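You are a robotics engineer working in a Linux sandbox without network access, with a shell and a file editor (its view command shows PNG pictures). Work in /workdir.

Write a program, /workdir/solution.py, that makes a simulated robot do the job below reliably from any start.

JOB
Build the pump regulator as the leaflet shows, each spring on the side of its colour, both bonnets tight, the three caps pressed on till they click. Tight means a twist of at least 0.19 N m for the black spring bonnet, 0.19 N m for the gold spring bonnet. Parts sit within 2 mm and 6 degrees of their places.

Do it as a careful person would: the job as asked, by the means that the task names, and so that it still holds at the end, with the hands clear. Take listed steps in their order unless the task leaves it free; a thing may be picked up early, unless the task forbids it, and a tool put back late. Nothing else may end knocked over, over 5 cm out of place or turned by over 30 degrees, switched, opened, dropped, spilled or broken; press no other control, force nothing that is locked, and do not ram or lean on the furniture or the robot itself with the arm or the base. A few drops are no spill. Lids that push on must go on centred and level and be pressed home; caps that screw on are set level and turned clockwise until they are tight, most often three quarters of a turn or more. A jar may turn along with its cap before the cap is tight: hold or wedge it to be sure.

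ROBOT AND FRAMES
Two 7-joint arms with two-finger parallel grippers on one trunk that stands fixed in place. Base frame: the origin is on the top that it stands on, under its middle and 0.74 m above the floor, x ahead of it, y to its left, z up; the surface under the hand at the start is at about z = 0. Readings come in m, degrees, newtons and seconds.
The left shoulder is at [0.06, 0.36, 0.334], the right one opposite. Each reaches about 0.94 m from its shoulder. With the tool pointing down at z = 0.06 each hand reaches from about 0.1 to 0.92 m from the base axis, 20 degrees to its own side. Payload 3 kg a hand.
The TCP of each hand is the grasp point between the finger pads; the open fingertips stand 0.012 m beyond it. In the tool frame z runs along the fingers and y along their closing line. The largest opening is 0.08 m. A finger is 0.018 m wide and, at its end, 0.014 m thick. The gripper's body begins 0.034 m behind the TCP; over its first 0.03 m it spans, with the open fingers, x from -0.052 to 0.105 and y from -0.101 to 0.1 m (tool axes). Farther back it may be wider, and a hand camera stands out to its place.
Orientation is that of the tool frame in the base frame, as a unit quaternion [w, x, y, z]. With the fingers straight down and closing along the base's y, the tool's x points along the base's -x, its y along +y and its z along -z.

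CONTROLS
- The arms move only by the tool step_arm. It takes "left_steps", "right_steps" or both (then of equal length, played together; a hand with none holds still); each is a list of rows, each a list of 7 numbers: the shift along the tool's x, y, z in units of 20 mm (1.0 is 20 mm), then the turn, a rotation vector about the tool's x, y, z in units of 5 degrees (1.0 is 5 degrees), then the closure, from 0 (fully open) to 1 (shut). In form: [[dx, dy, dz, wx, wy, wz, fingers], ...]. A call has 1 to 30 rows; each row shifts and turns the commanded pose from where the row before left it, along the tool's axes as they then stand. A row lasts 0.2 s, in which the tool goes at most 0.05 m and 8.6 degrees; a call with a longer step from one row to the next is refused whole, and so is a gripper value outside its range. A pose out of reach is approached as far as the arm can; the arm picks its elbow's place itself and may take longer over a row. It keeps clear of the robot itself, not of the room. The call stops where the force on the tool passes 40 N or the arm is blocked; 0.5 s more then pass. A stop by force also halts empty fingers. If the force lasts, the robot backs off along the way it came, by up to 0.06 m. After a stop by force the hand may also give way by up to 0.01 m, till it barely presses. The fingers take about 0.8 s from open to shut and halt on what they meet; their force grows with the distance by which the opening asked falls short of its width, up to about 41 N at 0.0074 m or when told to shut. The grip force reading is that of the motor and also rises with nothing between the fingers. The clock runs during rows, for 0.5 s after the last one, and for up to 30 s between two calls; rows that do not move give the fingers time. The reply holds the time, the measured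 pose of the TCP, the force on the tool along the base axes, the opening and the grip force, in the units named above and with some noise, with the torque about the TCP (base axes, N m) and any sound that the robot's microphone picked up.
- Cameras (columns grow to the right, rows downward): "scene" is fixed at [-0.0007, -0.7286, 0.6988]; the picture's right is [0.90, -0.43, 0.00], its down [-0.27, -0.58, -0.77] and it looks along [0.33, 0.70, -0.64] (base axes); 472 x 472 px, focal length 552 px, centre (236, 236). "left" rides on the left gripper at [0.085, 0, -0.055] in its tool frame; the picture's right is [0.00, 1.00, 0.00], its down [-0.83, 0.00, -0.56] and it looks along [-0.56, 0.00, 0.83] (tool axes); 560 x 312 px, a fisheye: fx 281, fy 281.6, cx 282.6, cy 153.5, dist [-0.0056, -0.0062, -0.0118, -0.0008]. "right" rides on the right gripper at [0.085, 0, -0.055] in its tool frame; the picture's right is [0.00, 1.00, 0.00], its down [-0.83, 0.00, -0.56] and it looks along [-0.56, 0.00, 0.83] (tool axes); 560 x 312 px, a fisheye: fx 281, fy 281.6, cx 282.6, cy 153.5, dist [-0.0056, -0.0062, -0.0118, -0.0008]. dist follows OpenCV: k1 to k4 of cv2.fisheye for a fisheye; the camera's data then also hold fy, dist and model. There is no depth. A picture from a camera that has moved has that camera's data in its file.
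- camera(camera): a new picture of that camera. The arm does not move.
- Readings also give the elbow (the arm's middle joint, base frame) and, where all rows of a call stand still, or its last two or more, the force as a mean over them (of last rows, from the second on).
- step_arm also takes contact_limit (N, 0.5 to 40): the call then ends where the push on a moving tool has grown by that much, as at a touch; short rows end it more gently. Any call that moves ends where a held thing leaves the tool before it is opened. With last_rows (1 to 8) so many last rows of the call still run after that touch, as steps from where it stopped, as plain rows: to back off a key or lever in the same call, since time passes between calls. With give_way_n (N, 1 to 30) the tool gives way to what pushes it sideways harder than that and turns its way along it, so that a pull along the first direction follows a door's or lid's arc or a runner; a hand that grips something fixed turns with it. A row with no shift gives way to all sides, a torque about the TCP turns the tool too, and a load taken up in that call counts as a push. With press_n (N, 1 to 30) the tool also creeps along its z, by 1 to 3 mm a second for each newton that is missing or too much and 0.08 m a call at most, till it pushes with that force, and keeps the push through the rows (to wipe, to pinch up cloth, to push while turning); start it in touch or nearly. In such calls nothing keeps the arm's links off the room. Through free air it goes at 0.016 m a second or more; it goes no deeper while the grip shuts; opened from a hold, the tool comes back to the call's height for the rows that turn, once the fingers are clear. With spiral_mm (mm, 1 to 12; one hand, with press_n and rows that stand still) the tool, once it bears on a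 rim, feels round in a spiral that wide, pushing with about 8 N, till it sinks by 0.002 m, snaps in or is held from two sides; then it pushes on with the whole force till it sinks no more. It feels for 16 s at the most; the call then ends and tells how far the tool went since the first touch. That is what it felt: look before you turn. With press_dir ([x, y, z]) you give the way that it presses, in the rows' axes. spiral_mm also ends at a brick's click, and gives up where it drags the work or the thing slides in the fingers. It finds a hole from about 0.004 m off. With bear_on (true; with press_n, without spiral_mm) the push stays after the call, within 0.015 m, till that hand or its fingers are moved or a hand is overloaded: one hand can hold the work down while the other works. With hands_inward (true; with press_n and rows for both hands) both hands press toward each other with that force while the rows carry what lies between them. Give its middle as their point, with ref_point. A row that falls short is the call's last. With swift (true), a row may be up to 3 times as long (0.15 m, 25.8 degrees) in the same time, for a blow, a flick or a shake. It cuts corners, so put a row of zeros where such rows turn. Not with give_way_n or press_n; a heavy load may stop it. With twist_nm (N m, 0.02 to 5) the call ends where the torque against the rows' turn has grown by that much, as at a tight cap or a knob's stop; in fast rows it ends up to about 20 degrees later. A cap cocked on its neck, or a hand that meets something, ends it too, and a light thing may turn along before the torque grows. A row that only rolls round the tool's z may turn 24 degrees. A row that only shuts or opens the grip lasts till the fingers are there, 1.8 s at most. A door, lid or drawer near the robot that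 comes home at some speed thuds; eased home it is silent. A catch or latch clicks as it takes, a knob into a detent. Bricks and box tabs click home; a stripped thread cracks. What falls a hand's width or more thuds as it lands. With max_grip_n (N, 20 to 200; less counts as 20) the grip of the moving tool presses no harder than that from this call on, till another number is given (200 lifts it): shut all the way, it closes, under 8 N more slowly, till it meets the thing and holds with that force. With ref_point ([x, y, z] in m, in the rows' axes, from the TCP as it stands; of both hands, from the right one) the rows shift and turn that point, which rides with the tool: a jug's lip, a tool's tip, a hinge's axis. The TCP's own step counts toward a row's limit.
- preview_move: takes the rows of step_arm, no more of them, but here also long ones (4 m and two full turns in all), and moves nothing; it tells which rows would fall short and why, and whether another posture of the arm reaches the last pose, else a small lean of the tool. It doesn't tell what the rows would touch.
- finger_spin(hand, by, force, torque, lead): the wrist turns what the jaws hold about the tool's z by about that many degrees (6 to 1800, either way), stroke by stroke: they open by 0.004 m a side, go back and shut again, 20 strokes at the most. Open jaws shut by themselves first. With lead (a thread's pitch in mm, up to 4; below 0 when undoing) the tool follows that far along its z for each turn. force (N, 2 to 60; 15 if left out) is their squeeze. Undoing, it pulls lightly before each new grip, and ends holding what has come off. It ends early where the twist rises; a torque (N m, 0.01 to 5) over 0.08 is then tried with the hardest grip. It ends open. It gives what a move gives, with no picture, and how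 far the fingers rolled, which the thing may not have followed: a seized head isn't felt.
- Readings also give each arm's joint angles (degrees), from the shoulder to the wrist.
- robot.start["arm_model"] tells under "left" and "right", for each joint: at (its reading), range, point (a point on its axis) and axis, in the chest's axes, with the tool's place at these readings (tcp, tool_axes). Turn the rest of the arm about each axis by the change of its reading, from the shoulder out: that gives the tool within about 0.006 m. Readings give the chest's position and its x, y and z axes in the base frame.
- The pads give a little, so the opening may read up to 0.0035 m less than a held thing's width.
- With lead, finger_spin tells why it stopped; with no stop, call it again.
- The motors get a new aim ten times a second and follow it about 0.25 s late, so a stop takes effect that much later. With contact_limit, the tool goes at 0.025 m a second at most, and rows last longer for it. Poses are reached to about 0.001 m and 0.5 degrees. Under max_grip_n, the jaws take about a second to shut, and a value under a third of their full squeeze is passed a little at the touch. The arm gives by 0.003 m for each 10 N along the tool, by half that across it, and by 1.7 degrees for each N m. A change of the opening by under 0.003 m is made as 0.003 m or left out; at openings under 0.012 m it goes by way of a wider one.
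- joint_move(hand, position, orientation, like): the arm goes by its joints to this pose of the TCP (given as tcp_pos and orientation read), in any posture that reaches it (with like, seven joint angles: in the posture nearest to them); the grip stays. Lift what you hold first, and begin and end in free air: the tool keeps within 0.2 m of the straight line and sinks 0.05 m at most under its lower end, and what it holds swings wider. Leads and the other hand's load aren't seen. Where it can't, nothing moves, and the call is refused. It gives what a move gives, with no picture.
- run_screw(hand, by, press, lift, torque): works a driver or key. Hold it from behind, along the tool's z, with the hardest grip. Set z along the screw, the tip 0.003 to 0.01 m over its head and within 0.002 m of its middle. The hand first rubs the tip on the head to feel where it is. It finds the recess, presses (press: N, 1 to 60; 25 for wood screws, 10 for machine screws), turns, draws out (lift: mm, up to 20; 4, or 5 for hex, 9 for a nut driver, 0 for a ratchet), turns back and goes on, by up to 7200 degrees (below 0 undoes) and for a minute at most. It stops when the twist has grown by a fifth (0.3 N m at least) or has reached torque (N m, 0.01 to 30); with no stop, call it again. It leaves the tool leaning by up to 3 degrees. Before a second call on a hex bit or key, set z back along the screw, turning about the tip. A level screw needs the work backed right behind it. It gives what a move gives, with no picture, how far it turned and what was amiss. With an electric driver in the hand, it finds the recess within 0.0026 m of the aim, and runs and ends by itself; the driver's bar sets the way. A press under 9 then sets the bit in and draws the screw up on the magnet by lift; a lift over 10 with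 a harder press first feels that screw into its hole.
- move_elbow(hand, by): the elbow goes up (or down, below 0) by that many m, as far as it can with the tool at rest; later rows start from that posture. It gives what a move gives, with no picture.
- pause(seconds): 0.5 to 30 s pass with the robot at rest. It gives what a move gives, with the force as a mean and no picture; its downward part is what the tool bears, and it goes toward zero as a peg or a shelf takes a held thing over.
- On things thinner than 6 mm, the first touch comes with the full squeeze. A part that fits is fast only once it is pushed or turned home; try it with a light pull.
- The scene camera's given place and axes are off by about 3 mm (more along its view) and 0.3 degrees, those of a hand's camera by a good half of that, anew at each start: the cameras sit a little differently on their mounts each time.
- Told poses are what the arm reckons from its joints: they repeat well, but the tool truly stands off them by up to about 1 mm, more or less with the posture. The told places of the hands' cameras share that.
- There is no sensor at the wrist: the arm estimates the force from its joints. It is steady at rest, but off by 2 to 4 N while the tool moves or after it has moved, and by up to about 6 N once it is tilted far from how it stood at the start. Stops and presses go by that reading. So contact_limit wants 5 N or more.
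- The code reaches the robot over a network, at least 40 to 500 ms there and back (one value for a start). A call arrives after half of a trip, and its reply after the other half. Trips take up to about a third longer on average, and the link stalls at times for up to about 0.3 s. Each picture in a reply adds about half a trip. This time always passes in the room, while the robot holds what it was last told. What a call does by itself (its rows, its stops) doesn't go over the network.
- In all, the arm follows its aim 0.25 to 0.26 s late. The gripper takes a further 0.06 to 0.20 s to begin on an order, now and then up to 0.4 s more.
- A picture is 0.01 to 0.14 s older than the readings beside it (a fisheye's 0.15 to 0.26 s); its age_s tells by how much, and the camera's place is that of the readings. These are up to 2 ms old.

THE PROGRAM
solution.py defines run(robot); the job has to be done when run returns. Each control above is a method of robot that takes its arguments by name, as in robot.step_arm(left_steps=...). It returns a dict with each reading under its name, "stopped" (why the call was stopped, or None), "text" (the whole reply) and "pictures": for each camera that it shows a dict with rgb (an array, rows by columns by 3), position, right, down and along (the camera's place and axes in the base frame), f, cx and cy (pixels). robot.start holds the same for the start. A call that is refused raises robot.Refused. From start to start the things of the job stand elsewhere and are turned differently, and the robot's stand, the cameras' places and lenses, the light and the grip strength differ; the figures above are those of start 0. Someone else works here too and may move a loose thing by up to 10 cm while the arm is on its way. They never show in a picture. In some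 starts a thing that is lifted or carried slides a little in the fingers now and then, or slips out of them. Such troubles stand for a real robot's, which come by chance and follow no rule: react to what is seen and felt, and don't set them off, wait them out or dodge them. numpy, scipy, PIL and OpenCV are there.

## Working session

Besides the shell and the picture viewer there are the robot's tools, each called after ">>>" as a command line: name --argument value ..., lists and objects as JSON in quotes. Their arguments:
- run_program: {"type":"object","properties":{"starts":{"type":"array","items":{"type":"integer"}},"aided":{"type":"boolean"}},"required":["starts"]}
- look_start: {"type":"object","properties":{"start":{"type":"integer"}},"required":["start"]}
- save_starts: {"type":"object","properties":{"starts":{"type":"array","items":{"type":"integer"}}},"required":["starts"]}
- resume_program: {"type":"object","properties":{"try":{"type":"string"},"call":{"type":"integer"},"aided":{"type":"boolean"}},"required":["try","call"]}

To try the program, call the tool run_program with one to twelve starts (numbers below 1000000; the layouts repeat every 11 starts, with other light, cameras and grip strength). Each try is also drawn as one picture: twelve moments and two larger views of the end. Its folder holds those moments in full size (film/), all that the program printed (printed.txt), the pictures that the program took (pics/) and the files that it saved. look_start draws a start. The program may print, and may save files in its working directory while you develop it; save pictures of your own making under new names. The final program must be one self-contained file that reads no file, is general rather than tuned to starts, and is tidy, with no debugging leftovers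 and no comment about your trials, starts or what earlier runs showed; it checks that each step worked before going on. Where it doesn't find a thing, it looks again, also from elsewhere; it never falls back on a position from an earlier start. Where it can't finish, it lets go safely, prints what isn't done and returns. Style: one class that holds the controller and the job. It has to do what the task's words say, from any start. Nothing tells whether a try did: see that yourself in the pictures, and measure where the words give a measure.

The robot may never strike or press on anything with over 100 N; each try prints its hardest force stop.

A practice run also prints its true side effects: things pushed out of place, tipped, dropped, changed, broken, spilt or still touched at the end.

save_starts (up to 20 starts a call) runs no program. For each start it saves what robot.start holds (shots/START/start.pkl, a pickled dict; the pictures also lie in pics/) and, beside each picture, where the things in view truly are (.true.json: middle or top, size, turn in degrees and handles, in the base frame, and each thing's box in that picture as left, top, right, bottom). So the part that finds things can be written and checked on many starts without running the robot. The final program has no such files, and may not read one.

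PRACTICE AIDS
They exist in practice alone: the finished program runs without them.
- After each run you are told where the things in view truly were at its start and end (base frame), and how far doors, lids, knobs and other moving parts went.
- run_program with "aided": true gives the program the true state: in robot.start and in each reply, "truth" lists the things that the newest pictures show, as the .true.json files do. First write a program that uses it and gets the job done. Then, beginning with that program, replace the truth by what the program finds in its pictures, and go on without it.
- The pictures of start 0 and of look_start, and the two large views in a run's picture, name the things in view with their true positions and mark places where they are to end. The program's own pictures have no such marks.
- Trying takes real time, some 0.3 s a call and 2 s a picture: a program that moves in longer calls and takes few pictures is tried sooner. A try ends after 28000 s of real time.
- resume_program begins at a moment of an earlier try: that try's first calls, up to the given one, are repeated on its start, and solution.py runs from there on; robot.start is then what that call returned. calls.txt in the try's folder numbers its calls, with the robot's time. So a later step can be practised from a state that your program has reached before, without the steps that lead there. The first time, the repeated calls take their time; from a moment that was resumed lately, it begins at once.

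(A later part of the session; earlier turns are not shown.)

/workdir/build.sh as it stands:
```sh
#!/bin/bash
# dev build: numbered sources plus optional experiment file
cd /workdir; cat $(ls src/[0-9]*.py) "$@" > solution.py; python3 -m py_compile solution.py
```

```bash
cd /workdir && sed -n 330,666p src/10_core.py
```

```text
    def move(self, hand, place, axes=None, step=0.02, **options):
        axes = self.pose(hand)[1] if axes is None else axes
        return self.play(hand, self.rows(hand, [(place, axes)], step), **options)

    def settle(self, hand, place, axes, within=0.6 * MM):
        """Takes out what the arm lags behind a pose in free air."""
        for _ in range(2):
            at, tool = self.pose(hand)
            askew = np.degrees(Rotation.from_matrix(tool.T @ axes).magnitude())
            if np.linalg.norm(at - place) < within and askew < 0.6:
                break
            self.move(hand, place, axes, 0.01)

    def set_jaws(self, hand, opening, **options):
        self.closure[hand] = float(np.clip(1 - opening / 0.08, 0, 1))
        self.play(hand, self.still(hand), **options)

    def route(self, hand, goal, goal_axes):
        """Poses that swing the tool about its shoulder to a goal, no higher than the bench's things ask."""
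        start, axes = self.pose(hand)
        yaw, tilt, roll = np.transpose([self.angles(axes), self.angles(goal_axes)])
        base, side = self.shoulder(hand), SIDE[hand]
        reach = [np.linalg.norm((p - base)[:2]) for p in (start, goal)]
        azimuth = np.array([self.bearing(p - base) for p in (start, goal)])
        wrist = self.wrap(side * (yaw - azimuth), np.array([self.now[hand + '_joint angles'][6], -45]))
        count = int(min(22, max(np.linalg.norm(goal - start) / 0.045, np.ptp(wrist) / 16,
                                np.ptp(azimuth) / 8, np.ptp(tilt) / 8))) + 1
        share = np.linspace(0, 1, 3 * count + 1)
        swing, radius, wrist, tilt, roll, level = (np.interp(share, (0, 1), ends) for ends in
                                                   (azimuth, reach, wrist, tilt, roll, (start[2], goal[2])))
        if count > 4:
            radius = np.maximum(radius, np.interp(share, (0, 0.2, 0.8, 1), (reach[0], 0.31, 0.31, reach[1])))
        places = base + radius[:, None] * np.array([self.heading(a) for a in swing])
        frames = self.frame(swing + side * wrist, tilt, roll)
        wide = self.swollen(self.relief(), 0.016)
        cloud = places[:, None] + self.load_points(hand) @ frames.transpose(0, 2, 1)
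        need = np.maximum(level, self.depth_in(np.maximum(wide, np.minimum(self.own_maps[-1], 0.15)), cloud) + 0.008)
        need = np.max([np.pad(need, 3, 'edge')[k:k + len(need)] for k in range(7)], 0)
        places[:, 2] = np.minimum(np.maximum.accumulate(need), np.maximum.accumulate(need[::-1])[::-1])
        places, frames = places[::3], frames[::3]
        joints, _ = self.inverse(hand, places, frames)
        places[:, 2] += max(0.0, self.depth_in(wide, self.arm_points(hand, joints)).max())
        return list(zip(places, frames)) + [(goal, goal_axes)]

    def reachable(self, hand, poses):
        try:
            reply = self.robot.preview_move(**{hand + '_steps': self.rows(hand, poses, 9.0, 179.0)})
        except self.robot.Refused:
            return False
        log('   preview', len(poses), reply['text'][:130].replace('\n', ' ')) if 'fall short' in reply['text'] else None
        return not any('fall short' in key for key in reply)

    def travel(self, hand, goal, axes):
        """Takes the tool to a pose in free air."""
        poses = self.route(hand, goal, axes)
        stop = self.play(hand, self.rows(hand, poses, 0.03 if self.held else 0.045))
        miss = np.linalg.norm(self.pose(hand)[0] - goal)
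        log('travel', hand, goal, np.round(self.angles(axes)), 'top', round(max(p[2] for p, _ in poses), 3), 'miss', round(miss, 4), stop, self.now[hand + '_joint angles'])
        return stop is None and miss < 0.012

    def lift(self, hand, goal, step=0.01):
        """Raises the tool to a place; if the robot itself is in the way, it steps aside first."""
        for _ in range(2):
            stop = self.move(hand, goal, step=step)
            at, tool = self.pose(hand)
            if at[2] > goal[2] - 0.01 or 'force' in str(stop):
                return
        room, cloud = self.swollen(self.relief(), 0.002), at + self.load_points(hand) @ tool.T
        log('   sidestep', at, stop)
        for size, turn, rise in product((0.05, 0.1), (0, 45, -45, 90, -90, 135, -135, 180), (0.02, 0.0)):
            way = np.linspace(0.1, 1, 19)[:, None, None] * (size * self.heading(turn) + rise * UP)
            aside = at + way[-1, 0]
            poses = [(aside, tool), (aside * [1, 1, 0] + max(goal[2], aside[2]) * UP, tool)]
            if self.depth_in(room, cloud + way).max() < 0 and self.reachable(hand, poses):
                self.play(hand, self.rows(hand, poses, step))
                return

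    def swing(self, hand, x, y, z, yaw):
        """Goes by the joints to a pose high over the hand's own side, and arrives with the elbow up."""
        place, axes = np.array([x, SIDE[hand] * y, z]), self.frame(SIDE[hand] * yaw)
        joints = np.degrees(self.inverse(hand, place[None], axes[None])[0][0])
        try:
            self.note(self.robot.joint_move(hand=hand, position=place.tolist(), like=joints.tolist(),
                                            orientation=np.roll(Rotation.from_matrix(axes).as_quat(), 1).tolist()))
        except self.robot.Refused:
            self.travel(hand, place, axes)
        log('swing', hand, self.now[hand + '_joint angles'], self.now['stopped'], self.now['t'])

    def retire(self, hand, station=READY):
        """Takes a hand up and out of the work, straight up and leaning if its wrist is caught, and on to a station."""
        at, tool = self.pose(hand)
        hinge = self.heading(self.bearing(at - self.shoulder(hand)) - 90)
        goals = [(np.array(READY[:3]) * [1, SIDE[hand], 1], self.frame(0.0))]
        goals += [(at * [1, 1, 0] + 0.42 * UP, Rotation.from_rotvec(lean * hinge, degrees=True).as_matrix() @ tool)
                  for lean in (0, 20, -20, 40, -40)]
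        for goal in goals:
            if self.reachable(hand, self.route(hand, *goal)) and self.travel(hand, *goal):
                break
        else:
            self.lift(hand, self.pose(hand)[0] * [1, 1, 0] + 0.42 * UP, 0.02)
        if self.pose(hand)[0][2] < 0.32:
            raise self.Failed(f'the {hand} arm finds no way out')
        self.swing(hand, *station)

    def use(self, hand):
        """Parks the other hand and brings this one out; straightens its arm if the elbow has drifted aside."""
        if self.active != hand:
            if self.active:
                self.retire(self.active, PARKED)
            self.active = hand
            self.body = self.cameras[hand].get('body', self.body)
            self.swing(hand, *READY)
        elif self.elbow_aside(hand) > (60 if self.held else 40):
            self.retire(hand)

    def elbow_aside(self, hand):
        return abs(self.now[hand + '_joint angles'][2])

    def either_hand(self):
        """Both hands, with what it costs to change over to one."""
        return {hand: 0.5 * (hand != self.active) for hand in SIDE}

    def hands_for(self, step):
        """The hands that can bring a step's part right down into its port."""
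        place = self.port(step.side) + (step.low + PARTS[step.kind].grip) * MM * UP
        return [hand for hand in SIDE if (hand, step) not in self.unfit
                and self.inverse(hand, place[None], self.frame([0.0]))[1][0] > 0] or list(SIDE)

    # ---------------------------------------------------------------- grasps

    def stance(self, thing):
        rise = thing['axis'][2]
        return 'upright' if rise > 0.95 else 'inverted' if rise < -0.95 else 'lying'

    @staticmethod
    def tip_reach(lean):
        """How far the corner of a leaning finger stands beyond the grasp point."""
        return (12 * np.cos(np.radians(lean)) + 9 * np.sin(np.radians(abs(lean)))) * MM

    def grasp_options(self, thing):
        """Ways to take a part: (cost, grasp point, (yaw, tilt, roll), jaw opening); dearer if it is then hidden."""
        lying = self.stance(thing) == 'lying'
        options = self.side_grasps(thing) + self.end_grasps(thing) if lying else self.top_grasps(thing)
        options += self.skew_grasps(thing) if self.stance(thing) != 'upright' else []
        _, points, angles, _ = (np.array(column) for column in zip(*options))
        hidden = self.hidden(thing, points + 0.06 * UP, self.frame(*angles.T))
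        return [(cost + 3 * blind, *rest) for blind, (cost, *rest) in zip(hidden, options)]

    def tips_height(self, thing, tilt):
        """How high over the bench the fingertips take a standing part, the hand clear of the bench; or None."""
        part = PARTS[thing['kind']]
        if self.stance(thing) == 'inverted':
            low, high, _ = max(part.rings, key=lambda ring: ring[2])
            return thing['foot'][2] - min(high - 1.5, low + 16) * MM
        lowest = (self.hand_points(0.04) @ self.frame(0.0, tilt)[2]).min() + self.tip_reach(tilt)
        least = max(part.grip - 12, (0.002 - lowest - thing['foot'][2]) / MM)
        for tips in np.arange(least, part.rings[-1][1], 0.5):
            if max((radius, high) for _, high, radius in part.rings if high > tips - 1)[1] >= tips + 4:
                return thing['foot'][2] + tips * MM
        return None

    def top_grasps(self, thing):
        """Grasps of a standing part; one that stands on its head is taken aslant, so that it can be laid down."""
        widest, options = 2 * MM * max(ring[2] for ring in PARTS[thing['kind']].rings), []
        tilts = {33: 0, 27: 2, -48: 0, -42: 2, 0: 12}
        if self.stance(thing) == 'upright':
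            tilts = {tilt: 4 * bool(tilt) + abs(tilt) / 12 for tilt in GRASP_TILTS}
        for tilt, cost in tilts.items():
            tips = self.tips_height(thing, tilt)
            for yaw, shift in product(range(0, 360, 10), (0, 0.004, -0.004)) if tips else ():
                point = thing['foot'] * [1, 1, 0] + (tips + self.tip_reach(tilt)) * UP
                point += (shift + 0.003 * (tilt < -45)) * self.heading(yaw)
                options += [(cost + extra + 300 * abs(shift), point, (yaw, tilt, 0), widest + gap)
                            for gap, extra in ((0.016, 0.0), (0.008, 0.7))]
        return options

    def side_grasps(self, thing):
        """Grasps across a lying part; those that let it be stood up cost least, then those that let it be raised."""
        part, length, axis, options = PARTS[thing['kind']], self.length(thing['kind']), thing['axis'], []
        widest, hull = 2 * MM * max(ring[2] for ring in part.rings), np.vstack(self.hulls(thing, 12))
        best = max(0.017, min(part.grip * MM - 0.004, length * 0.68)) if axis[2] > -0.5 else length * 0.65
        stations = {best: 0.0, **({length * 0.5: 1.5, length * 0.3: 3.0} if length > 0.03 else {length + 0.003: 1.5})}
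        slopes = [90 - share * (self.safe_slant(thing['kind']) - 1) for share in (0, 0.5, 1)]
        slopes = np.radians(slopes + [slope for slope in part.lies if slope > self.slope(axis[2]) + 10])[:, None]
        for gap, extra in ((0.024, 0.0), (0.012, 0.7)):
            points = self.hand_points(widest + gap)
            fingers = points[points[:, 2] > -0.01]
            for sign, roll, lean in product((1, -1), SIDE_ROLLS, SIDE_LEANS):
                angles = (self.bearing(-sign * axis), sign * lean, roll)
                axes, back = self.frame(*angles), self.frame(angles[0], 0, roll)[:, 2]
                ups = np.sin(slopes) * axis + np.cos(slopes) * self.unit(axis * (axes[:, 2] @ axis) - axes[:, 2])
                lowest = (points @ (ups @ axes).T).min(0)
                for station, cost in stations.items():
                    point = thing['foot'] + axis * station
                    rise = max(0.0, 0.002 - (point[2] + (fingers @ axes[2]).min())) / -back[2]
                    point = point - rise * back
                    fits = ((hull - point) @ axes[:, 2]).min() > -0.032 and point[2] + (points @ axes[2]).min() > 0
                    if fits and rise < self.tip_reach(lean) - 0.0035:
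                        rests = lowest - ((hull - point) @ ups.T).min(0) > 0.002
                        if rests[:3].any() and lean > 15:
                            cost += 1.2 * rests.argmax() + abs(lean - 40) / 15
                        else:
                            cost += (6 if rests[3:].any() else 10) + abs(lean - 20) / 20
                        options.append((cost + extra + abs(roll) / 8, point, angles, widest + gap))
        return options

    def end_grasps(self, thing):
        """Grasps from end to end of a lying part, good for carrying it elsewhere."""
        rings = PARTS[thing['kind']].rings
        span, tips = rings[-1][1] * MM, 0.002
        if span > 0.074:
            span, tips = rings[-1][0] * MM, self.middle(thing)[2] + (rings[-1][2] + 1.5) * MM
        centre = (thing['foot'] + thing['axis'] * span / 2) * [1, 1, 0]
        return [(13 + abs(tilt) / 10, centre + UP * (tips + self.tip_reach(tilt)),
                 (self.bearing(thing['axis']) + turn, tilt, 0), min(0.08, span + 0.014))
                for turn in (90, -90) for tilt in (0, 10, -10, 20, -20, -30)]

    def skew_grasps(self, thing):
        """Grasps from any side of a fallen part, also by the pads' edges, good only for getting it out of a corner."""
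        hull, middle, points = np.vstack(self.hulls(thing, 12)), self.middle(thing), self.hand_points(0.04)
        pad = np.array([0.009, 0.012]) + 0.3 * MM * max(ring[2] for ring in PARTS[thing['kind']].rings)
        options = []
        for tilt, yaw in product(GRASP_TILTS, range(0, 360, 10)):
            axes, reach = self.frame(yaw, tilt), self.tip_reach(tilt)
            lowest = max(hull[:, 2].min() + reach, -(points @ axes[2]).min(), middle[2] + reach - 0.012) + 0.002
            span = 0.004 * np.ceil(np.ptp(hull @ axes[:, 1]) / 0.004)
            levels = np.arange(lowest, middle[2] + reach - 0.001, 0.003) if span < 0.07 else ()
            for level, shift in product(levels, SKEW_SHIFTS):
                point = middle * [1, 1, 0] + level * UP + shift * self.heading(yaw)
                between = np.all(np.abs((middle - point) @ axes)[::2] < pad)
                if between and ((hull - point) @ axes[:, 2]).min() > -0.032:
                    cost = 18 + abs(tilt) / 10 + 400 * (abs(shift) + level - lowest)
                    options.append((cost, point, (yaw, tilt, 0), span + 0.008))
        return options

    def rank(self, options, heights, hands):
        """Yields (cost, hand, option) for those that are free and in reach, the best first; hands come with a cost."""
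        maps = [self.swollen(heights, margin) for margin in MARGINS]
        options, waiting = sorted(options, key=lambda option: option[0]), []
        for first in range(0, len(options), 300):
            waiting = sorted(waiting + self.rate(options[first:first + 300], maps, hands), key=lambda entry: entry[0])
            bound = options[first + 300][0] + 4 if first + 300 < len(options) else np.inf
            while waiting and waiting[0][0] <= bound:
                yield waiting.pop(0)

    def rate(self, options, maps, hands):
        """Adds to the options' costs what comes of little room, joints near their ends and a strained arm."""
        places = np.array([option[1] for option in options])
        frames = self.frame(*np.transpose([option[2] for option in options]))
        openings = np.array([option[3] for option in options])
        ways = self.way_out(places, frames)
        room, own_room = np.zeros((2, len(options)))
        for opening in set(openings):
            chosen = openings == opening
            cloud = places[chosen, None] + self.hand_points(opening) @ frames[chosen].transpose(0, 2, 1)
            room[chosen] = self.clearance(maps, cloud)
            under_plate = np.clip(0.085 - cloud[..., 2:], 0, 0.022) * (np.abs(cloud[..., 1:2]) < 0.036)
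            own_room[chosen] = self.clearance(self.own_maps, cloud + under_plate * (ways[chosen, None] - UP))
        free, rated = np.flatnonzero((room > 0) & (own_room > 0)), []
        for hand in hands if len(free) else ():
            joints, slack = self.inverse(hand, places[free], frames[free])
            slack = np.minimum(slack, self.inverse(hand, (places + 0.06 * ways)[free], frames[free])[1])
            arm_room = self.clearance(maps, self.arm_points(hand, joints))
            for k, spare, arm, extra in zip(free, slack, arm_room, self.strain(hand, joints) + hands[hand]):
                if spare > 0 and arm > 0.005:
                    cost = options[k][0] + 0.016 / room[k] + 0.016 / arm + 0.016 / own_room[k]
                    rated.append((cost + 12 / (min(spare, 30) + 2) + extra, hand, options[k]))
        return rated

    def choose(self, options, heights, hands, hover=0.06, suits=None, again=True):
        """The best option that suits and that the robot confirms, as (hand, point, axes, opening); or None."""
        refused, asked = list(self.blocked), 0
        for _, hand, (_, point, angles, opening) in self.rank(options, heights, hands):
            if any(hand == h and np.abs(self.wrap(np.subtract(angles, a))).max() < span
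                   and np.linalg.norm(point - p) < 0.02 for h, p, a, span in refused):
                continue
            axes = self.frame(*angles)
            if not suits or suits(point, axes):
                self.use(hand)
                log('  try', round(_, 1), hand, point, np.round(angles), opening)
                above = point + hover * self.way_out(point, axes)
                if self.reachable(hand, self.route(hand, above, axes) + [(point, axes)]):
                    log('chosen', 'after', len(refused))
                    return hand, point, axes, opening
                asked += 1
            refused.append((hand, point, angles, 5))
            if asked > 50:
                break
        if asked and again:
            self.retire(self.active)
            return self.choose(options, heights, hands, hover, suits, False)
        return None

    def slopes_held(self):
        """The slope of the held part's axis at each of the TILTS of the tool."""
        return self.slope(self.frame(0.0, TILTS)[:, 2] @ self.held['axis'])

    def resting_tilt(self, hand):
        """The tilt at which the hand sets its part down as nearly upright as it can, and the tool's height then."""
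        kind, ups = self.held['kind'], self.frame(0.0, TILTS)[:, 2]
        heights = -(np.vstack(self.hulls(self.held)) @ ups.T).min(0)
        possible = heights + (self.hand_points(self.opening(hand)) @ ups.T).min(0) > 0.0012
        for slope in (90, *PARTS[kind].lies):
            askew = np.where(possible, np.abs(self.slopes_held() - slope), 999)
            if askew.min() <= (self.safe_slant(kind) if slope == 90 else 8):
                break
        best = np.argmin(askew + 0.01 * np.abs(TILTS))
        return TILTS[best], heights[best]

    def resting_options(self, hand):
        """Ways to set the held part down on a free spot."""
        tilt, height = self.resting_tilt(hand)
        here, middle = self.pose(hand)[0], self.middle(self.held)
        free = self.swollen(np.maximum(self.relief(), self.own), 0.045)
        wanted = [thing['foot'] for thing in self.loose() if thing['kind'] == self.steps_left()[0].kind]
        spots = []
        for spot in self.grid((0.14, 0.55), (-0.49, 0.5), 0.035).reshape(-1, 3):
            apart = min(np.linalg.norm(spot - self.port(side)) for side in (1, 0, -1))
            reach = np.linalg.norm(spot - self.shoulder(hand))
            if self.at_points(free, spot) == 0 and apart > 0.125 and reach > 0.33:
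                cost = 8 * np.linalg.norm((spot - here)[:2]) + 5 * apart + 25 * max(0.0, reach - 0.6)
                spots.append((cost + 4 * any(np.linalg.norm(spot - foot) < 0.15 for foot in wanted), spot))
        options = []
        for cost, spot in sorted(spots, key=lambda entry: entry[0])[:60]:
            for yaw in range(0, 360, 30):
                point = spot - self.frame(yaw, tilt) @ middle * [1, 1, 0] + height * UP
                options.append((cost, point, (yaw, tilt, 0), min(0.08, self.opening(hand) + 0.016)))
        return options

    def handy(self, thing, maps):
        """Tells whether a part would lie open to one of its best grasps, for a hand that can fit it."""
        hands = self.hands_for(next(step for step in self.steps_left() if step.kind == thing['kind']))
        options = sorted(self.grasp_options(thing), key=lambda option: -option[0])
        best = {round(option[2][0] / 90) % 4: option for option in options if option[0] < options[-1][0] + 2}
        return any(cost < option[0] + 6
                   for cost, _, option in self.rate(list(best.values()), maps, dict.fromkeys(hands, 0)))
```

```bash
cd /workdir && sed -n 1,300p src/40_job.py
```

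```text
    # ---------------------------------------------------------------- keeping track of the parts

    def loose(self):
        return [thing for thing in self.things if 'step' not in thing]

    def steps_left(self):
        return [step for step in STEPS if all(thing.get('step') != step for thing in self.things)]

    def missing(self):
        """The kinds of the parts whose place is not known."""
        kinds = [step.kind for step in STEPS]
        for thing in self.things + [self.held] * bool(self.held):
            kinds.remove(thing['kind'])
        return kinds

    def others(self, thing):
        return [other for other in self.things if other is not thing]

    def doubt(self, thing):
        """Forgets where a part is, and has it looked for there."""
        self.things = self.others(thing)
        self.doubts.append(self.middle(thing))

    def fitted(self, step):
        """A step's part in its final place."""
        top = 78 if 'spool' in step.kind else 68
        return dict(kind=step.kind, foot=self.port(step.side) + step.rest * MM * UP, axis=UP,
                    sunk=max(0, top - step.rest), step=step)

    def started(self, step):
        """A cap or bonnet that stands in its port and has yet to be made fast."""
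        thing = self.fitted(step)
        del thing['step']
        return dict(thing, foot=thing['foot'] + STANDOFF[step.fitting] * MM * UP)

    def clear_arms(self):
        for hand in sorted(SIDE, key=lambda hand: -abs(self.pose(hand)[0][1])):
            places = self.pose(hand)[0] * [1, 1, 0], np.array(READY[:3]) * [1, SIDE[hand], 0]
            self.play(hand, self.rows(hand, [(place + READY[2] * UP, self.frame(0.0)) for place in places], 0.045))
            self.swing(hand, *PARKED)

    def views_from(self, hand, stations):
        """Takes a picture at each station (x, y, z, yaw) that the hand gets to."""
        self.use(hand)
        self.closure[hand] = 0.0
        views = []
        for *place, yaw in stations:
            if self.reachable(hand, self.route(hand, np.array(place), self.frame(yaw))):
                self.travel(hand, np.array(place), self.frame(yaw))
                views.append(self.look(hand))
        return views

    def survey(self, shift=0.0):
        """Looks over the whole bench with both hands, and finds the fixtures and all loose parts anew."""
        views = {hand: self.views_from(hand, [(x - shift, side * (y + shift), z, side * (yaw - 400 * shift))
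                                              for x, y, z, yaw in SURVEY]) for hand, side in SIDE.items()}
        if not self.body:
            self.find_body(sum(views.values(), []))
        if not self.body:
            return
        for hand in reversed(SIDE):
            if 'body' not in self.cameras[hand] and not self.things:
                close = self.views_from(hand, [(*self.port(side)[:2], z, SIDE[hand] * yaw)
                                               for side, z, yaw in CLOSE_UPS])
                self.calibrate(hand, views[hand][2::3] + close)
                views[hand] += close
        views = sum(views.values(), [])
        self.things = [thing for thing in self.things if 'step' in thing]
        self.find_fixtures(views)
        self.find_bench(views)
        self.things += self.detect(views, self.missing())
        tell(self, *self.things)

    def look_round(self, spot):
        """Looks at a spot from three sides, and finds anew the parts that are in doubt there."""
        log('look round', spot)
        views, low = [], max(0.14, self.at_points(self.swollen(self.relief(), 0.03), spot) + 0.02)
        for middle in (0, 120, 240):
            options = [(abs(turn) / 15 - tilt / 10 + 60 * rise, spot * [1, 1, 0] + (low + rise) * UP
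                        - short * self.heading(middle + turn), (middle + turn, tilt, 0), 0.08)
                       for turn in (0, 20, -20, 40, -40) for tilt in (0, -15) for rise in (0, 0.03, 0.07)
                       for short in (0.03, 0.08)]
            found = self.choose(options, self.relief(), self.either_hand(), 0.0)
            if found:
                hand, point, axes, _ = found
                self.closure[hand] = 0.0
                self.travel(hand, point, axes)
                views.append(self.look(hand))
        if views:
            self.review(views)
            self.look_in_port(views, spot)
            self.things += self.detect(views, self.missing(), [(c - 0.2, c + 0.2) for c in spot[:2]])
            tell(self, *self.loose())

    def look_in_port(self, views, spot):
        """Takes note of the next part if it stands in its port; caps and bonnets then still have to be made fast."""
        step = self.steps_left()[0]
        thing = self.started(step) if step.fitting in STANDOFF else self.fitted(step)
        near = np.linalg.norm((spot - thing['foot'])[:2]) < 0.05
        if near and step.kind in self.missing() and self.shows(thing, views):
            self.things.append(thing)

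    def review(self, views):
        """Checks the loose parts and the carriers against fresh views, and doubts those that are gone."""
        for thing in self.loose():
            away = min(np.linalg.norm(self.seen_from(view, self.middle(thing))) for view in views)
            if away < 0.4 and not thing.get('sunk'):
                seen = self.match(thing, views, self.evidence_for(thing, views), 0.006)
                log('      review', thing['kind'], round(away, 2), 'fit', round(seen['fit'], 2), 'seen', round(seen['seen'], 2), np.round((seen['foot'] - thing['foot']) * 1000, 1)) if seen['fit'] < 0.7 and seen['seen'] > 0.4 else None
                if seen['seen'] > 0.4 and seen['fit'] < (0.35 if away < 0.25 else -0.2):
                    self.doubt(thing)
        for carrier in self.carriers:
            top = [self.block(carrier, (-70, 70), (-15, 15), (18,))]
            shown = np.concatenate([view['shares']['bench'][self.cover(view, top) & view['clear']] for view in views])
            if len(shown) > 500 and shown.mean() > 0.3 * 255:
                log('      carrier gone', carrier, shown.mean())
                self.stale = True

    def evidence_for(self, thing, views):
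        return self.colour_evidence(views, PARTS[thing['kind']].colour, self.others(thing))

    def search(self, step):
        """The loose parts for a step; looks again, first near by and then all over, where something is amiss."""
        for attempt in range(4):
            if attempt:
                self.doubts, self.stale = [], False
                self.survey(0.02 * attempt)
            while self.doubts and not self.stale:
                spot = self.doubts.pop()
                if self.missing():
                    self.look_round(spot)
            if step not in self.steps_left():
                raise self.Upset('the part is in its place already')
            found = [thing for thing in self.loose() if thing['kind'] == step.kind]
            if found and not self.stale:
                return found
        raise self.Failed(f'the {step.kind} is not to be found')

    # ---------------------------------------------------------------- taking and setting down

    def reach(self, hand, point, axes, hover):
        """Travels to some way over a pose, and arrives with the elbow up."""
        above = point + hover * self.way_out(point, axes)
        arrived = self.travel(hand, above, axes)
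        if arrived and self.elbow_aside(hand) > 60:
            self.retire(hand)
            arrived = self.travel(hand, above, axes)
        if not arrived:
            self.blocked.append((hand, point, self.angles(axes), 8))
            self.retire(hand)
            raise self.Upset('the hand did not get there')
        if self.elbow_aside(hand) > 25:
            self.note(self.robot.move_elbow(hand=hand, by=0.1))
            log('   elbow', self.now[hand + '_joint angles'], self.now['t'])

    def close_in(self, hand, point, axes, height, step, limit):
        """Feels its way to some height over a pose; tells whether it met anything; backs out if the arm falls short."""
        way = self.way_out(point, axes)
        self.move(hand, point + height * way, axes, step, contact_limit=limit)
        log('   arrived', height, np.round((self.pose(hand)[0] - point - height * way) * 1000, 1))
        if not self.now['stopped'] and np.linalg.norm(self.pose(hand)[0] - point - height * way) > 0.004:
            self.blocked.append((hand, point, self.angles(axes), 12))
            self.move(hand, point + 0.06 * way, axes, 0.01)
            raise self.Upset('the arm falls short')
        return bool(self.now['stopped'])

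    def confirm(self, thing, views):
        """Trims the place of a part by close views; raises Upset if it is not as it was known."""
        newest = views[-1]
        if self.hidden(thing, newest['at'], newest['tool']):
            newest['clear'] &= ~self.cover(newest, self.fixed_pieces() + self.own_pieces(), 2)
            log('   hidden', [round(self.in_view(view, thing), 2) for view in views])
        self.review([newest])
        if self.doubts or self.stale:
            raise self.Upset('something has been moved')
        if max(self.in_view(view, thing) for view in views) < 0.4:
            return
        images = self.evidence_for(thing, views)
        seen = thing if thing.get('sunk') else self.match(thing, views, images, 0.006)
        seen = self.refine(self.refine(seen if seen.get('seen', 1) > 0.5 else thing, views), views, 0.001)
        seen = self.best_resting(seen, views, images)
        log('   confirm', thing['kind'], 'fit', round(seen.get('fit', 9), 2), 'seen', round(seen.get('seen', 9), 2), 'edges', round(seen['edges'], 2), np.round((self.middle(seen) - self.middle(thing)) * 1000, 1))
        tell(self, seen)
        if seen['edges'] > 0.33 and seen.get('fit', 1) > 0.6:
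            seen = self.right_way_up(seen, views)
            thing.update(foot=seen['foot'], axis=seen['axis'])
        elif not self.count_like(thing, self.doubted):
            self.doubted.append(thing)
            self.doubt(thing)
            raise self.Upset('the part is not as it seemed')

    def in_view(self, view, thing):
        """How much of a part a view can show."""
        shown = view['clear'][self.cover(view, self.hulls(thing))]
        return shown.sum() / (len(shown) + 1)

    def view_from_above(self, hand, opening):
        """A view of what lies under the fingers, from a little farther ahead if the hand has room there."""
        at, tool = self.pose(hand)
        ahead = at - 0.04 * tool[:, 0] * [1, 1, 0]
        room = self.swollen(np.maximum(self.relief(), self.own), 0.006)
        if -tool[2, 2] < 0.97 or self.depth_in(room, ahead + self.hand_points(opening) @ tool.T) > 0:
            return self.look(hand)
        self.move(hand, ahead, tool)
        view = self.look(hand)
        self.move(hand, at, tool)
        return view

    def pick(self, thing, grasp):
        """Takes a loose part by a chosen grasp and lifts it."""
        hand, point, axes, opening = grasp
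        self.closure[hand] = 1 - opening / 0.08
        way, views = self.way_out(point, axes), []
        self.reach(hand, point, axes, 0.06)
        for height in (0.028, 0.0):
            views.append(self.look(hand) if views else self.view_from_above(hand, opening))
            middle, axis = self.middle(thing), thing['axis']
            self.confirm(thing, views)
            turn = self.wrap(self.bearing(thing['axis']) - self.bearing(axis)) * (self.stance(thing) == 'lying')
            if np.linalg.norm(self.middle(thing) - middle) > 0.003 or abs(turn) > 4 or thing['axis'] @ axis < 0.99:
                thing['trims'] = thing.get('trims', 0) + 1
                if thing['trims'] > 2:
                    self.doubt(thing)
                raise self.Upset('the part lies a little otherwise')
            spin = Rotation.from_euler('z', turn, degrees=True).as_matrix()
            point, axes = self.middle(thing) + spin @ (point - middle), spin @ axes
            if self.close_in(hand, point, axes, height, 0.01 if height else 0.005, 8):
                state(self, hand, 'TOUCH')
                self.blocked.append((hand, point, self.angles(axes), 25))
                self.back_off(hand, thing, point + 0.06 * way)
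            if height:
                self.settle(hand, point + height * way, axes)
        self.set_jaws(hand, 0.0)
        state(self, hand, 'shut')
        if not self.as_wide_as(hand, thing):
            self.set_jaws(hand, opening)
            self.back_off(hand, thing, point + 0.06 * way)
        self.take_in(hand, thing)
        self.lift(hand, point + 0.06 * way)

    def as_wide_as(self, hand, thing):
        """Tells whether the shut fingers stand as far apart as they should on a part."""
        part, tool = PARTS[thing['kind']], self.pose(hand)[1]
        least = min(part.rings[-1][1], *(2 * ring[2] for ring in part.rings))
        most = np.ptp(np.vstack(self.hulls(thing)) @ tool[:, 1]) / MM
        if self.stance(thing) == 'upright' and tool[2, 2] < -0.87:
            least = most = part.width
        return least - 3.7 < self.opening(hand) / MM < most + 1.2

    def back_off(self, hand, thing, place):
        """Gives up a grasp and has the part looked for again."""
        self.lift(hand, place)
        self.misjudged.append(thing)
        self.doubt(thing)
        raise self.Upset('the grasp missed')

    def take_in(self, hand, thing):
        """Notes how a part that still rests in its place sits between the shut fingers."""
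        at, tool = self.pose(hand)
        middle, axis = (self.middle(thing) - at) @ tool, thing['axis'] @ tool
        if abs(axis[1]) < 0.7 and abs(tool[2, 1]) < 0.05:
            middle, axis = middle * [1, 0, 1], self.unit(axis * [1, 0, 1])
        self.things = self.others(thing)
        self.held = dict(kind=thing['kind'], foot=middle - axis * self.length(thing['kind']) / 2, axis=axis,
                         width=self.opening(hand))

    def carried(self, at, tool):
        """The held part in the base frame, with the tool at a pose."""
        return dict(kind=self.held['kind'], foot=at + tool @ self.held['foot'], axis=tool @ self.held['axis'])

    def released(self, at, tool):
        """The held part as it comes to rest on the bench when it is let go at a pose."""
        thing = self.carried(at, tool)
        slope = min([90, -90, *PARTS[thing['kind']].lies], key=lambda slope: abs(slope - self.slope(thing['axis'][2])))
        spot = thing['foot'] if slope == 90 else self.middle(thing)
        return self.posed(thing['kind'], spot * [1, 1, 0], slope, self.bearing(thing['axis']))

    def sits_fast(self, hand, view):
        """Notes by how much the held part has slid down in the fingers; tells whether they still hold it as before."""
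        at, tool = self.pose(hand)
        thing = self.carried(at, tool)
        drop, _, found = self.fit([view], [(self.hulls(thing, 48), PARTS[thing['kind']].colour)], at,
                                  self.shifts(0.008, UP) + self.shifts(0.0006, tool[:, 1]))
        log('   sits', thing['kind'], round(found, 2), np.round(drop * 1000, 1), 'w', self.opening(hand), self.held['width'])
        tell(self, thing)
        if drop[2] < -0.0015 and found > 0.4:
            self.held['foot'] = self.held['foot'] + drop[2] * tool[2]
        return abs(self.opening(hand) - self.held['width']) < 0.002 and found > 0.2

    def set_down(self, hand):
        """Puts the held part where it is easy to take again, upright if the hand allows it."""
        heights = self.relief()
        maps = [self.swollen(heights, margin) for margin in MARGINS]
        found = self.choose(self.resting_options(hand), heights, {hand: 0}, 0.035,
                            lambda *pose: self.handy(self.released(*pose), maps))
        found = found or self.choose(self.resting_options(hand), heights, {hand: 0}, 0.035)
        if not found:
            raise self.Failed(f'there is no room to set the {self.held["kind"]} down')
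        _, point, axes, opening = found
```

```bash
cd /workdir && sed -n 300,584p src/40_job.py; cat src/99_dev.py; cat dev/sum.py; cat dev/ends.py
```

```text
        _, point, axes, opening = found
        self.reach(hand, point, axes, 0.035)
        self.close_in(hand, point, axes, 0.01, 0.005, 6)
        for _ in range(3):
            before = self.pose(hand)[0][2]
            self.close_in(hand, point, axes, -0.006, 0.0015, 5)
            if not point[2] + 0.003 < self.pose(hand)[0][2] < before - 0.002:
                break
        state(self, hand, 'set down %.1f' % ((self.pose(hand)[0] - point)[2] * 1000))
        self.let_go(hand, opening, self.released(*self.pose(hand)), 0.06)

    def let_go(self, hand, opening, thing, rise):
        self.held = None
        self.things.append(thing)
        self.set_jaws(hand, opening)
        self.lift(hand, self.work_free(hand) + rise * UP)

    def work_free(self, hand):
        """Begins to raise the opened hand, and rocks it where a pad clings to the part; returns where it stood."""
        at, tool = self.pose(hand)
        for rock in (0, 8, -8, 12, -12, 16, -16, 20, -20):
            if 'force' not in str(self.move(hand, at + 0.008 * UP, tool, 0.004, contact_limit=10)):
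                break
            state(self, hand, 'CLINGS')
            for turn in (Rotation.from_euler('y', rock, degrees=True).as_matrix(), np.eye(3)):
                self.play(hand, self.rows(hand, [(at, tool @ turn)], 0.004, 2.0), contact_limit=15)
        return at

    def grasp_for(self, step):
        """The part for a step that is easiest to take, and the grasp; or else a neighbour that is in the way."""
        def ways(thing):
            handover = 9 * (self.stance(thing) == 'upright')
            hands = {hand: cost + handover * (hand not in able) for hand, cost in self.either_hand().items()}
            return self.grasp_options(thing), self.relief(thing), hands

        def ease(thing):
            return next(self.rank(*ways(thing)), (np.inf,))[0]

        def apart(thing):
            return np.linalg.norm(self.middle(thing) - self.middle(things[0]))

        things, able = self.search(step), self.hands_for(step)
        neighbours = [thing for thing in sorted(self.loose(), key=apart)[1:4] if apart(thing) < 0.13]
        for thing in (sorted(things, key=ease) if len(things) > 1 else things) + neighbours:
            grasp = self.choose(*ways(thing))
            if grasp:
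                return thing, grasp
        self.misjudged.append(things[0])
        self.doubt(things[0])
        raise self.Upset('the part is out of reach')

    def fetch(self, step):
        """Gets a step's part into a hand that can fit it, top up and along the fingers; returns that hand."""
        thing, grasp = self.grasp_for(step)
        self.pick(thing, grasp)
        hand, lean = grasp[0], 90 - self.slope(-self.held['axis'][2])
        straight = lean < (3 if step.fitting == 'screwed' else 11.5)
        stands_out = self.held['foot'][2] > (PARTS[step.kind].grip - 3) * MM
        if not (thing['kind'] == step.kind and straight and stands_out and hand in self.hands_for(step)):
            raise self.Upset('the part has to be set down first')
        return hand

    # ---------------------------------------------------------------- fitting the parts

    def shows(self, thing, views, hidden=()):
        """Tells whether views show a part's colour and outline where it is meant to stand."""
        colour, pieces = PARTS[thing['kind']].colour, self.hulls(thing, 48)
        if not pieces:
            mouth = [self.circle(thing['foot'] * [1, 1, 0] + 0.068 * UP, UP, 0.0065)]
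            log('   jet', [self.share(view, colour, mouth) for view in views])
            return max(self.share(view, colour, mouth) for view in views) > 0.15
        if 'spool' in thing['kind']:
            return self.bore_light(thing['foot'] * [1, 1, 0] + 0.078 * UP, views) > 0.55
        _, _, found = self.fit(views, [(pieces, colour)], thing['foot'],
                               self.shifts(0.002, UP) + self.shifts(0.001, (1, 0, 0), (0, 1, 0)), hidden)
        log('   shows', thing['kind'], round(found, 2), [round(self.share(view, colour, pieces, hidden), 2) for view in views])
        return found > 0.36 and max(self.share(view, colour, pieces, hidden) for view in views) > 0.45

    def bore_light(self, mouth, views):
        """How bright a bore's mouth is beside its boss: dark when it is empty, bright with a spool in it."""
        rings, ratios = np.stack([self.circle(mouth, UP, radius * MM) for radius in (4.5, 10.3)]), []
        for view in views:
            pixels = self.project(view, rings)
            if self.sample(view['clear'].astype(np.uint8), pixels).mean() > 0.7:
                bore, boss = np.median(self.sample(view['rgb'], pixels).max(2), 1)
                ratios.append(bore / (boss + 1))
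        log('   bore', np.round(ratios, 2))
        return np.median(ratios or [0.0])

    def share(self, view, colour, pieces, hidden=()):
        """How much of what a view shows of some pieces has a colour."""
        shown = view['shares'][colour][self.cover(view, pieces) & view['clear'] & ~self.cover(view, hidden, 2)]
        return shown.sum() / 255 / (len(shown) + 1)

    def present(self, hand, step):
        """Holds the part upright over its port; returns the tool's pose at which the foot meets the rim."""
        tilt, rim = TILTS[self.slopes_held().argmax()], self.port(step.side) + step.rim * MM * UP
        options = [(abs(yaw) / 5, rim + 0.003 * UP - self.frame(yaw, tilt) @ self.held['foot'], (yaw, tilt, 0),
                    self.opening(hand) + 0.012) for yaw in range(-180, 180, 20)]
        found = self.choose(options, self.relief(), {hand: 0}, 0.02)
        if not found:
            self.unfit.append((hand, step))
            raise self.Upset('this hand cannot bring the part to its port')
        _, point, axes, _ = found
        self.reach(hand, point, axes, 0.025)
        view = self.look(hand)
        if not self.sits_fast(hand, view):
            raise self.Upset('the part has slid in the fingers')
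        stack = [thing for thing in self.things if 'step' in thing and thing['step'].side == step.side]
        if stack and stack[-1]['step'].fitting == 'laid':
            if not self.shows(stack[-1], [view], self.hulls(self.carried(*self.pose(hand)))):
                self.doubt(stack[-1])
                raise self.Upset('the part below has been knocked off')
        return rim - axes @ self.held['foot'], axes

    def lower(self, hand, step, entry, axes):
        """Lowers the held part past its rim, feeling for the opening; tells whether it has gone in."""
        firm = step.fitting in ('sunk', 'snapped') or step.kind == 'spring seat'
        inside = entry[2] - (step.rim - step.inside) * MM
        for x, y in WIDE_AIMS if firm else FINE_AIMS:
            place = entry + axes @ [x, y, 0] * MM * [1, 1, 0]
            self.move(hand, place + 0.004 * UP, axes, 0.005)
            self.settle(hand, place + 0.004 * UP, axes)
            self.move(hand, place - (step.rim - step.low) * MM * UP, axes, 0.002, contact_limit=5)
            state(self, hand, 'peck %s sunk %.1f of %.1f' % ((x, y), (entry[2] - self.pose(hand)[0][2]) * 1000, step.rim - step.inside))
            if firm and self.pose(hand)[0][2] > inside:
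                push = 4 if 'spool' in step.kind else 6
                self.play(hand, self.still(hand, 2), press_n=push, spiral_mm=3, press_dir=(-axes[2]).tolist())
                state(self, hand, 'spiral sunk %.1f' % ((entry[2] - self.pose(hand)[0][2]) * 1000))
                log('   ', [l for l in self.now['text'].split('\n') if not l.startswith(('left', 'right', 'chest', 't:', 'truth'))][:4])
            if self.pose(hand)[0][2] < inside and (step.fitting != 'snapped' or self.press_home(hand, step)):
                return True
            self.move(hand, self.pose(hand)[0] * [1, 1, 0] + (entry[2] + 0.004) * UP, axes, 0.005)
        return False

    def press(self, hand, pushes):
        """Presses straight down, harder and harder, till a click is heard."""
        for push in pushes:
            if not self.clicked:
                self.play(hand, self.still(hand, 8), press_n=push, press_dir=(-self.pose(hand)[1][2]).tolist())
                state(self, hand, 'press %d' % push)
        return self.clicked

    def press_home(self, hand, step):
        """Presses a cap till it clicks; if it sits on its seat but the pads slide on it, with the shut fingertips."""
        cap, (at, tool) = self.started(step), self.pose(hand)
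        seated = np.linalg.norm(self.carried(at, tool)['foot'] - cap['foot']) < 0.003
        log('   seated', np.round((self.carried(at, tool)['foot'] - cap['foot']) * 1000, 1))
        if self.press(hand, GRIP_PUSHES) or not seated:
            return self.clicked
        top, axes = cap['foot'] + (self.length(step.kind) + self.tip_reach(0)) * UP, self.frame(self.angles(tool)[0])
        self.let_go(hand, self.opening(hand) + 0.014, cap, 0.035)
        self.set_jaws(hand, 0.0)
        self.move(hand, top + 0.008 * UP, axes, 0.005)
        self.move(hand, top - 0.005 * UP, axes, 0.002, contact_limit=5)
        state(self, hand, 'on top %.1f' % ((self.pose(hand)[0] - top)[2] * 1000))
        self.press(hand, TIP_PUSHES)
        self.lift(hand, top + 0.01 * UP)
        if not self.clicked:
            raise self.Upset('the cap has not clicked')
        self.things = self.others(cap)
        return True

    def stands_twist(self, hand):
        """Tells whether the bonnet between the fingers stands against being turned on."""
        self.set_jaws(hand, 0.0)
        stop = self.play(hand, [[0, 0, 0, 0, 0, 0.2, 1.0]] * 15, twist_nm=TWIST)
        state(self, hand, 'twist')
        return 'torque' in str(stop)

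    def screw_down(self, hand, step):
        """Runs the bonnet between the fingers down; tells whether it got tight."""
        self.held = None
        for _ in range(5):
            self.note(self.robot.finger_spin(hand=hand, by=720, force=30, torque=TWIST, lead=PITCH))
            self.turned += self.now['fingers rolled']
            state(self, hand, 'spin %s' % self.now.get('fingers rolled'))
            stop, astray = self.now['stopped'], np.linalg.norm((self.pose(hand)[0] - self.port(step.side))[:2])
            if astray > 0.005 or stop and 'twist' not in stop:
                return False
            if stop and self.turned > LEAST_TURN and self.stands_twist(hand):
                return True
        if self.turned < 90:
            self.turned = 0.0
        return False

    def grip_again(self, step):
        """Brings a hand back round a bonnet that has been started on its thread; returns that hand."""
        thing, part = self.search(step)[0], PARTS[step.kind]
        point = self.port(step.side) + (step.rest + 3 + part.grip) * MM * UP
        options = [(abs(yaw) / 5, point, (yaw, 0, 0), (part.width + 16) * MM) for yaw in range(-180, 180, 20)]
        self.retire(self.active)
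        found = self.choose(options, self.relief(thing), dict.fromkeys(self.hands_for(step), 0), 0.045)
        if not found:
            raise self.Failed(f'the {step.kind} is out of reach')
        hand, _, axes, opening = found
        self.closure[hand] = 1 - opening / 0.08
        self.reach(hand, point, axes, 0.045)
        for height in (0.035, 0.0):
            if self.close_in(hand, point, axes, height, 0.005, 8):
                self.lift(hand, point + 0.045 * UP)
                raise self.Upset('the fingers do not get round the bonnet')
            self.settle(hand, point + height * UP, axes)
        self.things = self.others(thing)
        return hand

    def insert(self, hand, step):
        """Brings the held part into its port."""
        entry, axes = self.present(hand, step)
        self.clicked = False
        if not self.lower(hand, step, entry, axes):
            raise self.Upset('the part did not go in')

    def finish(self, hand, step):
        """Tightens a part if it is a bonnet, lets go of it and checks that it is in place."""
        thing, opening = self.fitted(step), (PARTS[step.kind].width + 13) * MM
        if step.fitting == 'screwed' and not self.screw_down(hand, step):
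            self.let_go(hand, opening, self.started(step), 0.035)
            raise self.Upset('the bonnet is not tight yet')
        self.turned = 0.0
        self.let_go(hand, opening, thing, 0.035)
        if step.fitting not in STANDOFF:
            if not self.hulls(thing):
                yaw = self.angles(self.pose(hand)[1])[0]
                self.move(hand, self.port(step.side) + 0.125 * UP + 0.06 * self.heading(yaw), self.frame(yaw))
            if not self.shows(thing, [self.look(hand)]):
                self.doubt(thing)
                raise self.Upset('the part is not in its place')

    def work(self):
        """Takes the steps in their order, and begins a step again when it is upset."""
        tries, reason = dict.fromkeys(STEPS, 0), None
        while self.steps_left():
            step = self.steps_left()[0]
            log('=====', step.kind, step.side, self.now['t']) if not tries[step] else None
            tries[step] += 1
            if tries[step] > 24:
                raise self.Failed(f'the {step.kind} could not be fitted: {reason}')
            try:
                if self.held:
                    self.set_down(self.active)
                if self.turned:
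                    hand = self.grip_again(step)
                else:
                    hand = self.fetch(step)
                    self.insert(hand, step)
                self.finish(hand, step)
            except self.Upset as upset:
                reason = str(upset)
                log('UPSET', upset) if 'set down first' not in reason else None

    def inspect(self):
        """Looks at the finished regulator, and names the caps and bonnets that do not show in their places."""
        views = self.views_from(self.active, [(*self.port(0)[:2], 0.2, 0)])
        for step in STEPS:
            if views and step.fitting in STANDOFF and not self.shows(self.fitted(step), views):
                print(f'The {step.kind} was fitted, but does not show in its place.')

    def run(self):
        """Does the job; where it cannot, it says what is left and lets go safely."""
        try:
            self.clear_arms()
            self.survey()
            self.work()
            self.inspect()
        except (self.Failed, self.robot.Refused) as reason:
            print(f'Not done ({reason}): ' + ', '.join(step.kind for step in self.steps_left()))
        self.withdraw()
        log('END', self.now['t'])

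    def withdraw(self):
        """Sets down what is still held and takes the hand clear."""
        for _ in range(3):
            try:
                if self.held:
                    self.set_down(self.active)
                if self.active:
                    self.retire(self.active, PARKED)
                return
            except (self.Failed, self.Upset, self.robot.Refused) as reason:
                print(f'The hand is not clear yet: {reason}')


def run(robot):
    Assembler(robot).run()


np.set_printoptions(precision=4, suppress=True, linewidth=200)
OWN = {}
LOG = open('log.txt', 'w')
COUNT = [0]
def log(*a):
    print(*a, file=LOG, flush=True)

def keep(self, hand, reply):
    import pickle, sys
    COUNT[0] += 1
    f = sys._getframe(2)
    tag = f.f_code.co_name
    state = {k: getattr(self, k, None) for k in ('things', 'carriers', 'body', 'leaflet', 'held', 'stack')}
    state['things'] = [dict(t, step=tuple(t['step'])) if 'step' in t else t for t in state['things']]
    state['cameras'] = {h: {k: v for k, v in c.items() if k != 'lens'} for h, c in self.cameras.items()}
    pickle.dump(dict(pic=reply['pictures'][hand], truth=reply.get('truth'), now={k: v for k, v in self.now.items() if k not in ('pictures', 'truth', 'text')}, hand=hand, tag=tag, state=state), open('s%03d_%s.pkl' % (COUNT[0], tag), 'wb'))
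    log('  [pic %d %s t=%s]' % (COUNT[0], tag, self.now['t']))
    self.truth = reply.get('truth')
    for t in self.truth or []: TRUTH.setdefault(t['name'], []).append((COUNT[0], t))

TRUTH = {}
def tell(self, *things):
    for thing in things:
        c = TRUTH.get(thing['kind'], [])[-6:]
        m = self.middle(thing)
        if c:
            n, t = min(c, key=lambda e: np.linalg.norm(m - e[1]['centre']) + 1e-3 * (COUNT[0] - e[0]))
            log('         truth', thing['kind'], self.stance(thing), m, 'err', np.round((m - t['centre']) * 1000, 1), 'tilt', t['tilt'], 'age', COUNT[0] - n)
        else:
            log('         known', thing['kind'], self.stance(thing), m)

def state(self, hand, tag):
    log('  ', tag, self.pose(hand)[0], 'F', self.force(hand), 'T', self.now[hand + '_torque'], 'w', self.opening(hand), self.now[hand + '_grasp_force'], self.now['stopped'], 't', self.now['t'])
"""One compact report per run: only what was out of the ordinary, and the extremes of the checks."""
import sys,re,glob,collections
for run in sys.argv[1:]:
  for d in sorted(glob.glob('/workdir/runs/'+run+'*')):
    L=open(d+'/log.txt').read().replace('np.float64','').replace('np.float32','').split('\n')
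    step='survey'; ev=collections.OrderedDict(); lo={}; pecks=collections.Counter(); press={}; spin=collections.Counter(); end=''; cal=[]
    def low(k,v): lo[k]=min(lo.get(k,9),v)
    def add(x): ev.setdefault(step,[]).append(x)
    for l in L:
        w=l.split()
        if not w: continue
        if w[0]=='=====': step=' '.join(w[1:-1])
        elif w[0]=='UPSET': add(' '.join(w[1:]).replace('the part ',''))
        elif w[0] in('LOST','TOUCH','CLINGS'): add(w[0])
        elif w[0]=='look' : add('LR')
        elif w[0]=='set': add('set'+w[2])
        elif w[0]=='leaflet' and step!='survey': add('SURVEY')
        elif w[0]=='calibrated': cal.append(round(float(w[-1]),2))
        elif w[0]=='peck': pecks[step]+=1
        elif w[0]=='press': press[step]=w[1]
        elif w[0]=='spin': spin[step]+=float(w[1])
        elif w[0]=='twist' and 'torque grew' not in l: add('NOT TIGHT')
        elif w[0]=='travel' and (' None ' not in l or float(re.search(r'miss (\S+)',l).group(1))>0.008): add('TRAVEL '+l[l.index('miss'):][:70])
        elif w[0]=='swing' and ' None ' not in l: add('SWING')
        elif w[0] in('sits','shows'):
            m=re.match(r'\s*\w+ ([a-z ]+) ([0-9.]+)',l); low(w[0]+' '+m.group(1).split()[-1],float(m.group(2)))
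            if w[0]=='sits':
                z=float(re.search(r'\[([^\]]*)\]',l).group(1).split()[2])
                if z<-1.5: add('slid %.1f'%z)
        elif w[0]=='confirm': low('confirm',float(re.search(r'edges (\S+)',l).group(1)))
        elif w[0]=='sidestep': add('SIDESTEP')
        elif w[0]=='END': end=w[1]
        if 'passed its limit' in l and not l.strip().startswith('['): add('FORCE '+w[0]+' '+re.search(r'limit at (\d+)',l).group(1) if re.search(r'limit at (\d+)',l) else '')
    print('##',d.split('/')[-1],'L%d'%(int(d.split('start')[1])%11),'end',end,'cal',cal,'press',list(press.values()),'spin',[int(v) for v in spin.values()],'pecks',{k:v for k,v in pecks.items() if v>1})
    print('   low',{k:v for k,v in lo.items() if v<0.5})
    for k,v in ev.items():
        if not (len(v)==1 and v[0].startswith('set')): print('   ',k,':',', '.join(v)[:420])
    pr=open(d+'/printed.txt').read().strip()
    if pr: print('    PRINTED:',pr[-400:])
import sys, glob, cv2, numpy as np, os
ims = []
for run in sorted(glob.glob(f'/workdir/runs/{sys.argv[1]}_start*'), key=lambda r: int(r.split('start')[1])):
    last = sorted(glob.glob(run + '/pics/*.png'), key=lambda p: int(os.path.basename(p).split('_')[0]))[-1]
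    im = cv2.imread(last)[:, 80:480].copy()
    cv2.putText(im, run.split('start')[1] + ' ' + os.path.basename(last), (5, 300), 0, 0.6, (0, 0, 255), 2)
    ims.append(im)
    print(os.path.basename(run), repr(open(run + '/printed.txt').read()))
while len(ims) % 4: ims.append(np.zeros_like(ims[0]))
cv2.imwrite('/tmp/a.png', np.vstack([np.hstack(ims[k:k + 4]) for k in range(0, len(ims), 4)]))
```

```bash
cd /workdir && cp -r src src_v5 && ./build.sh && df -h /workdir | tail -1
```

```text
/dev/vda        252G  9.4G   72G  12% /
```

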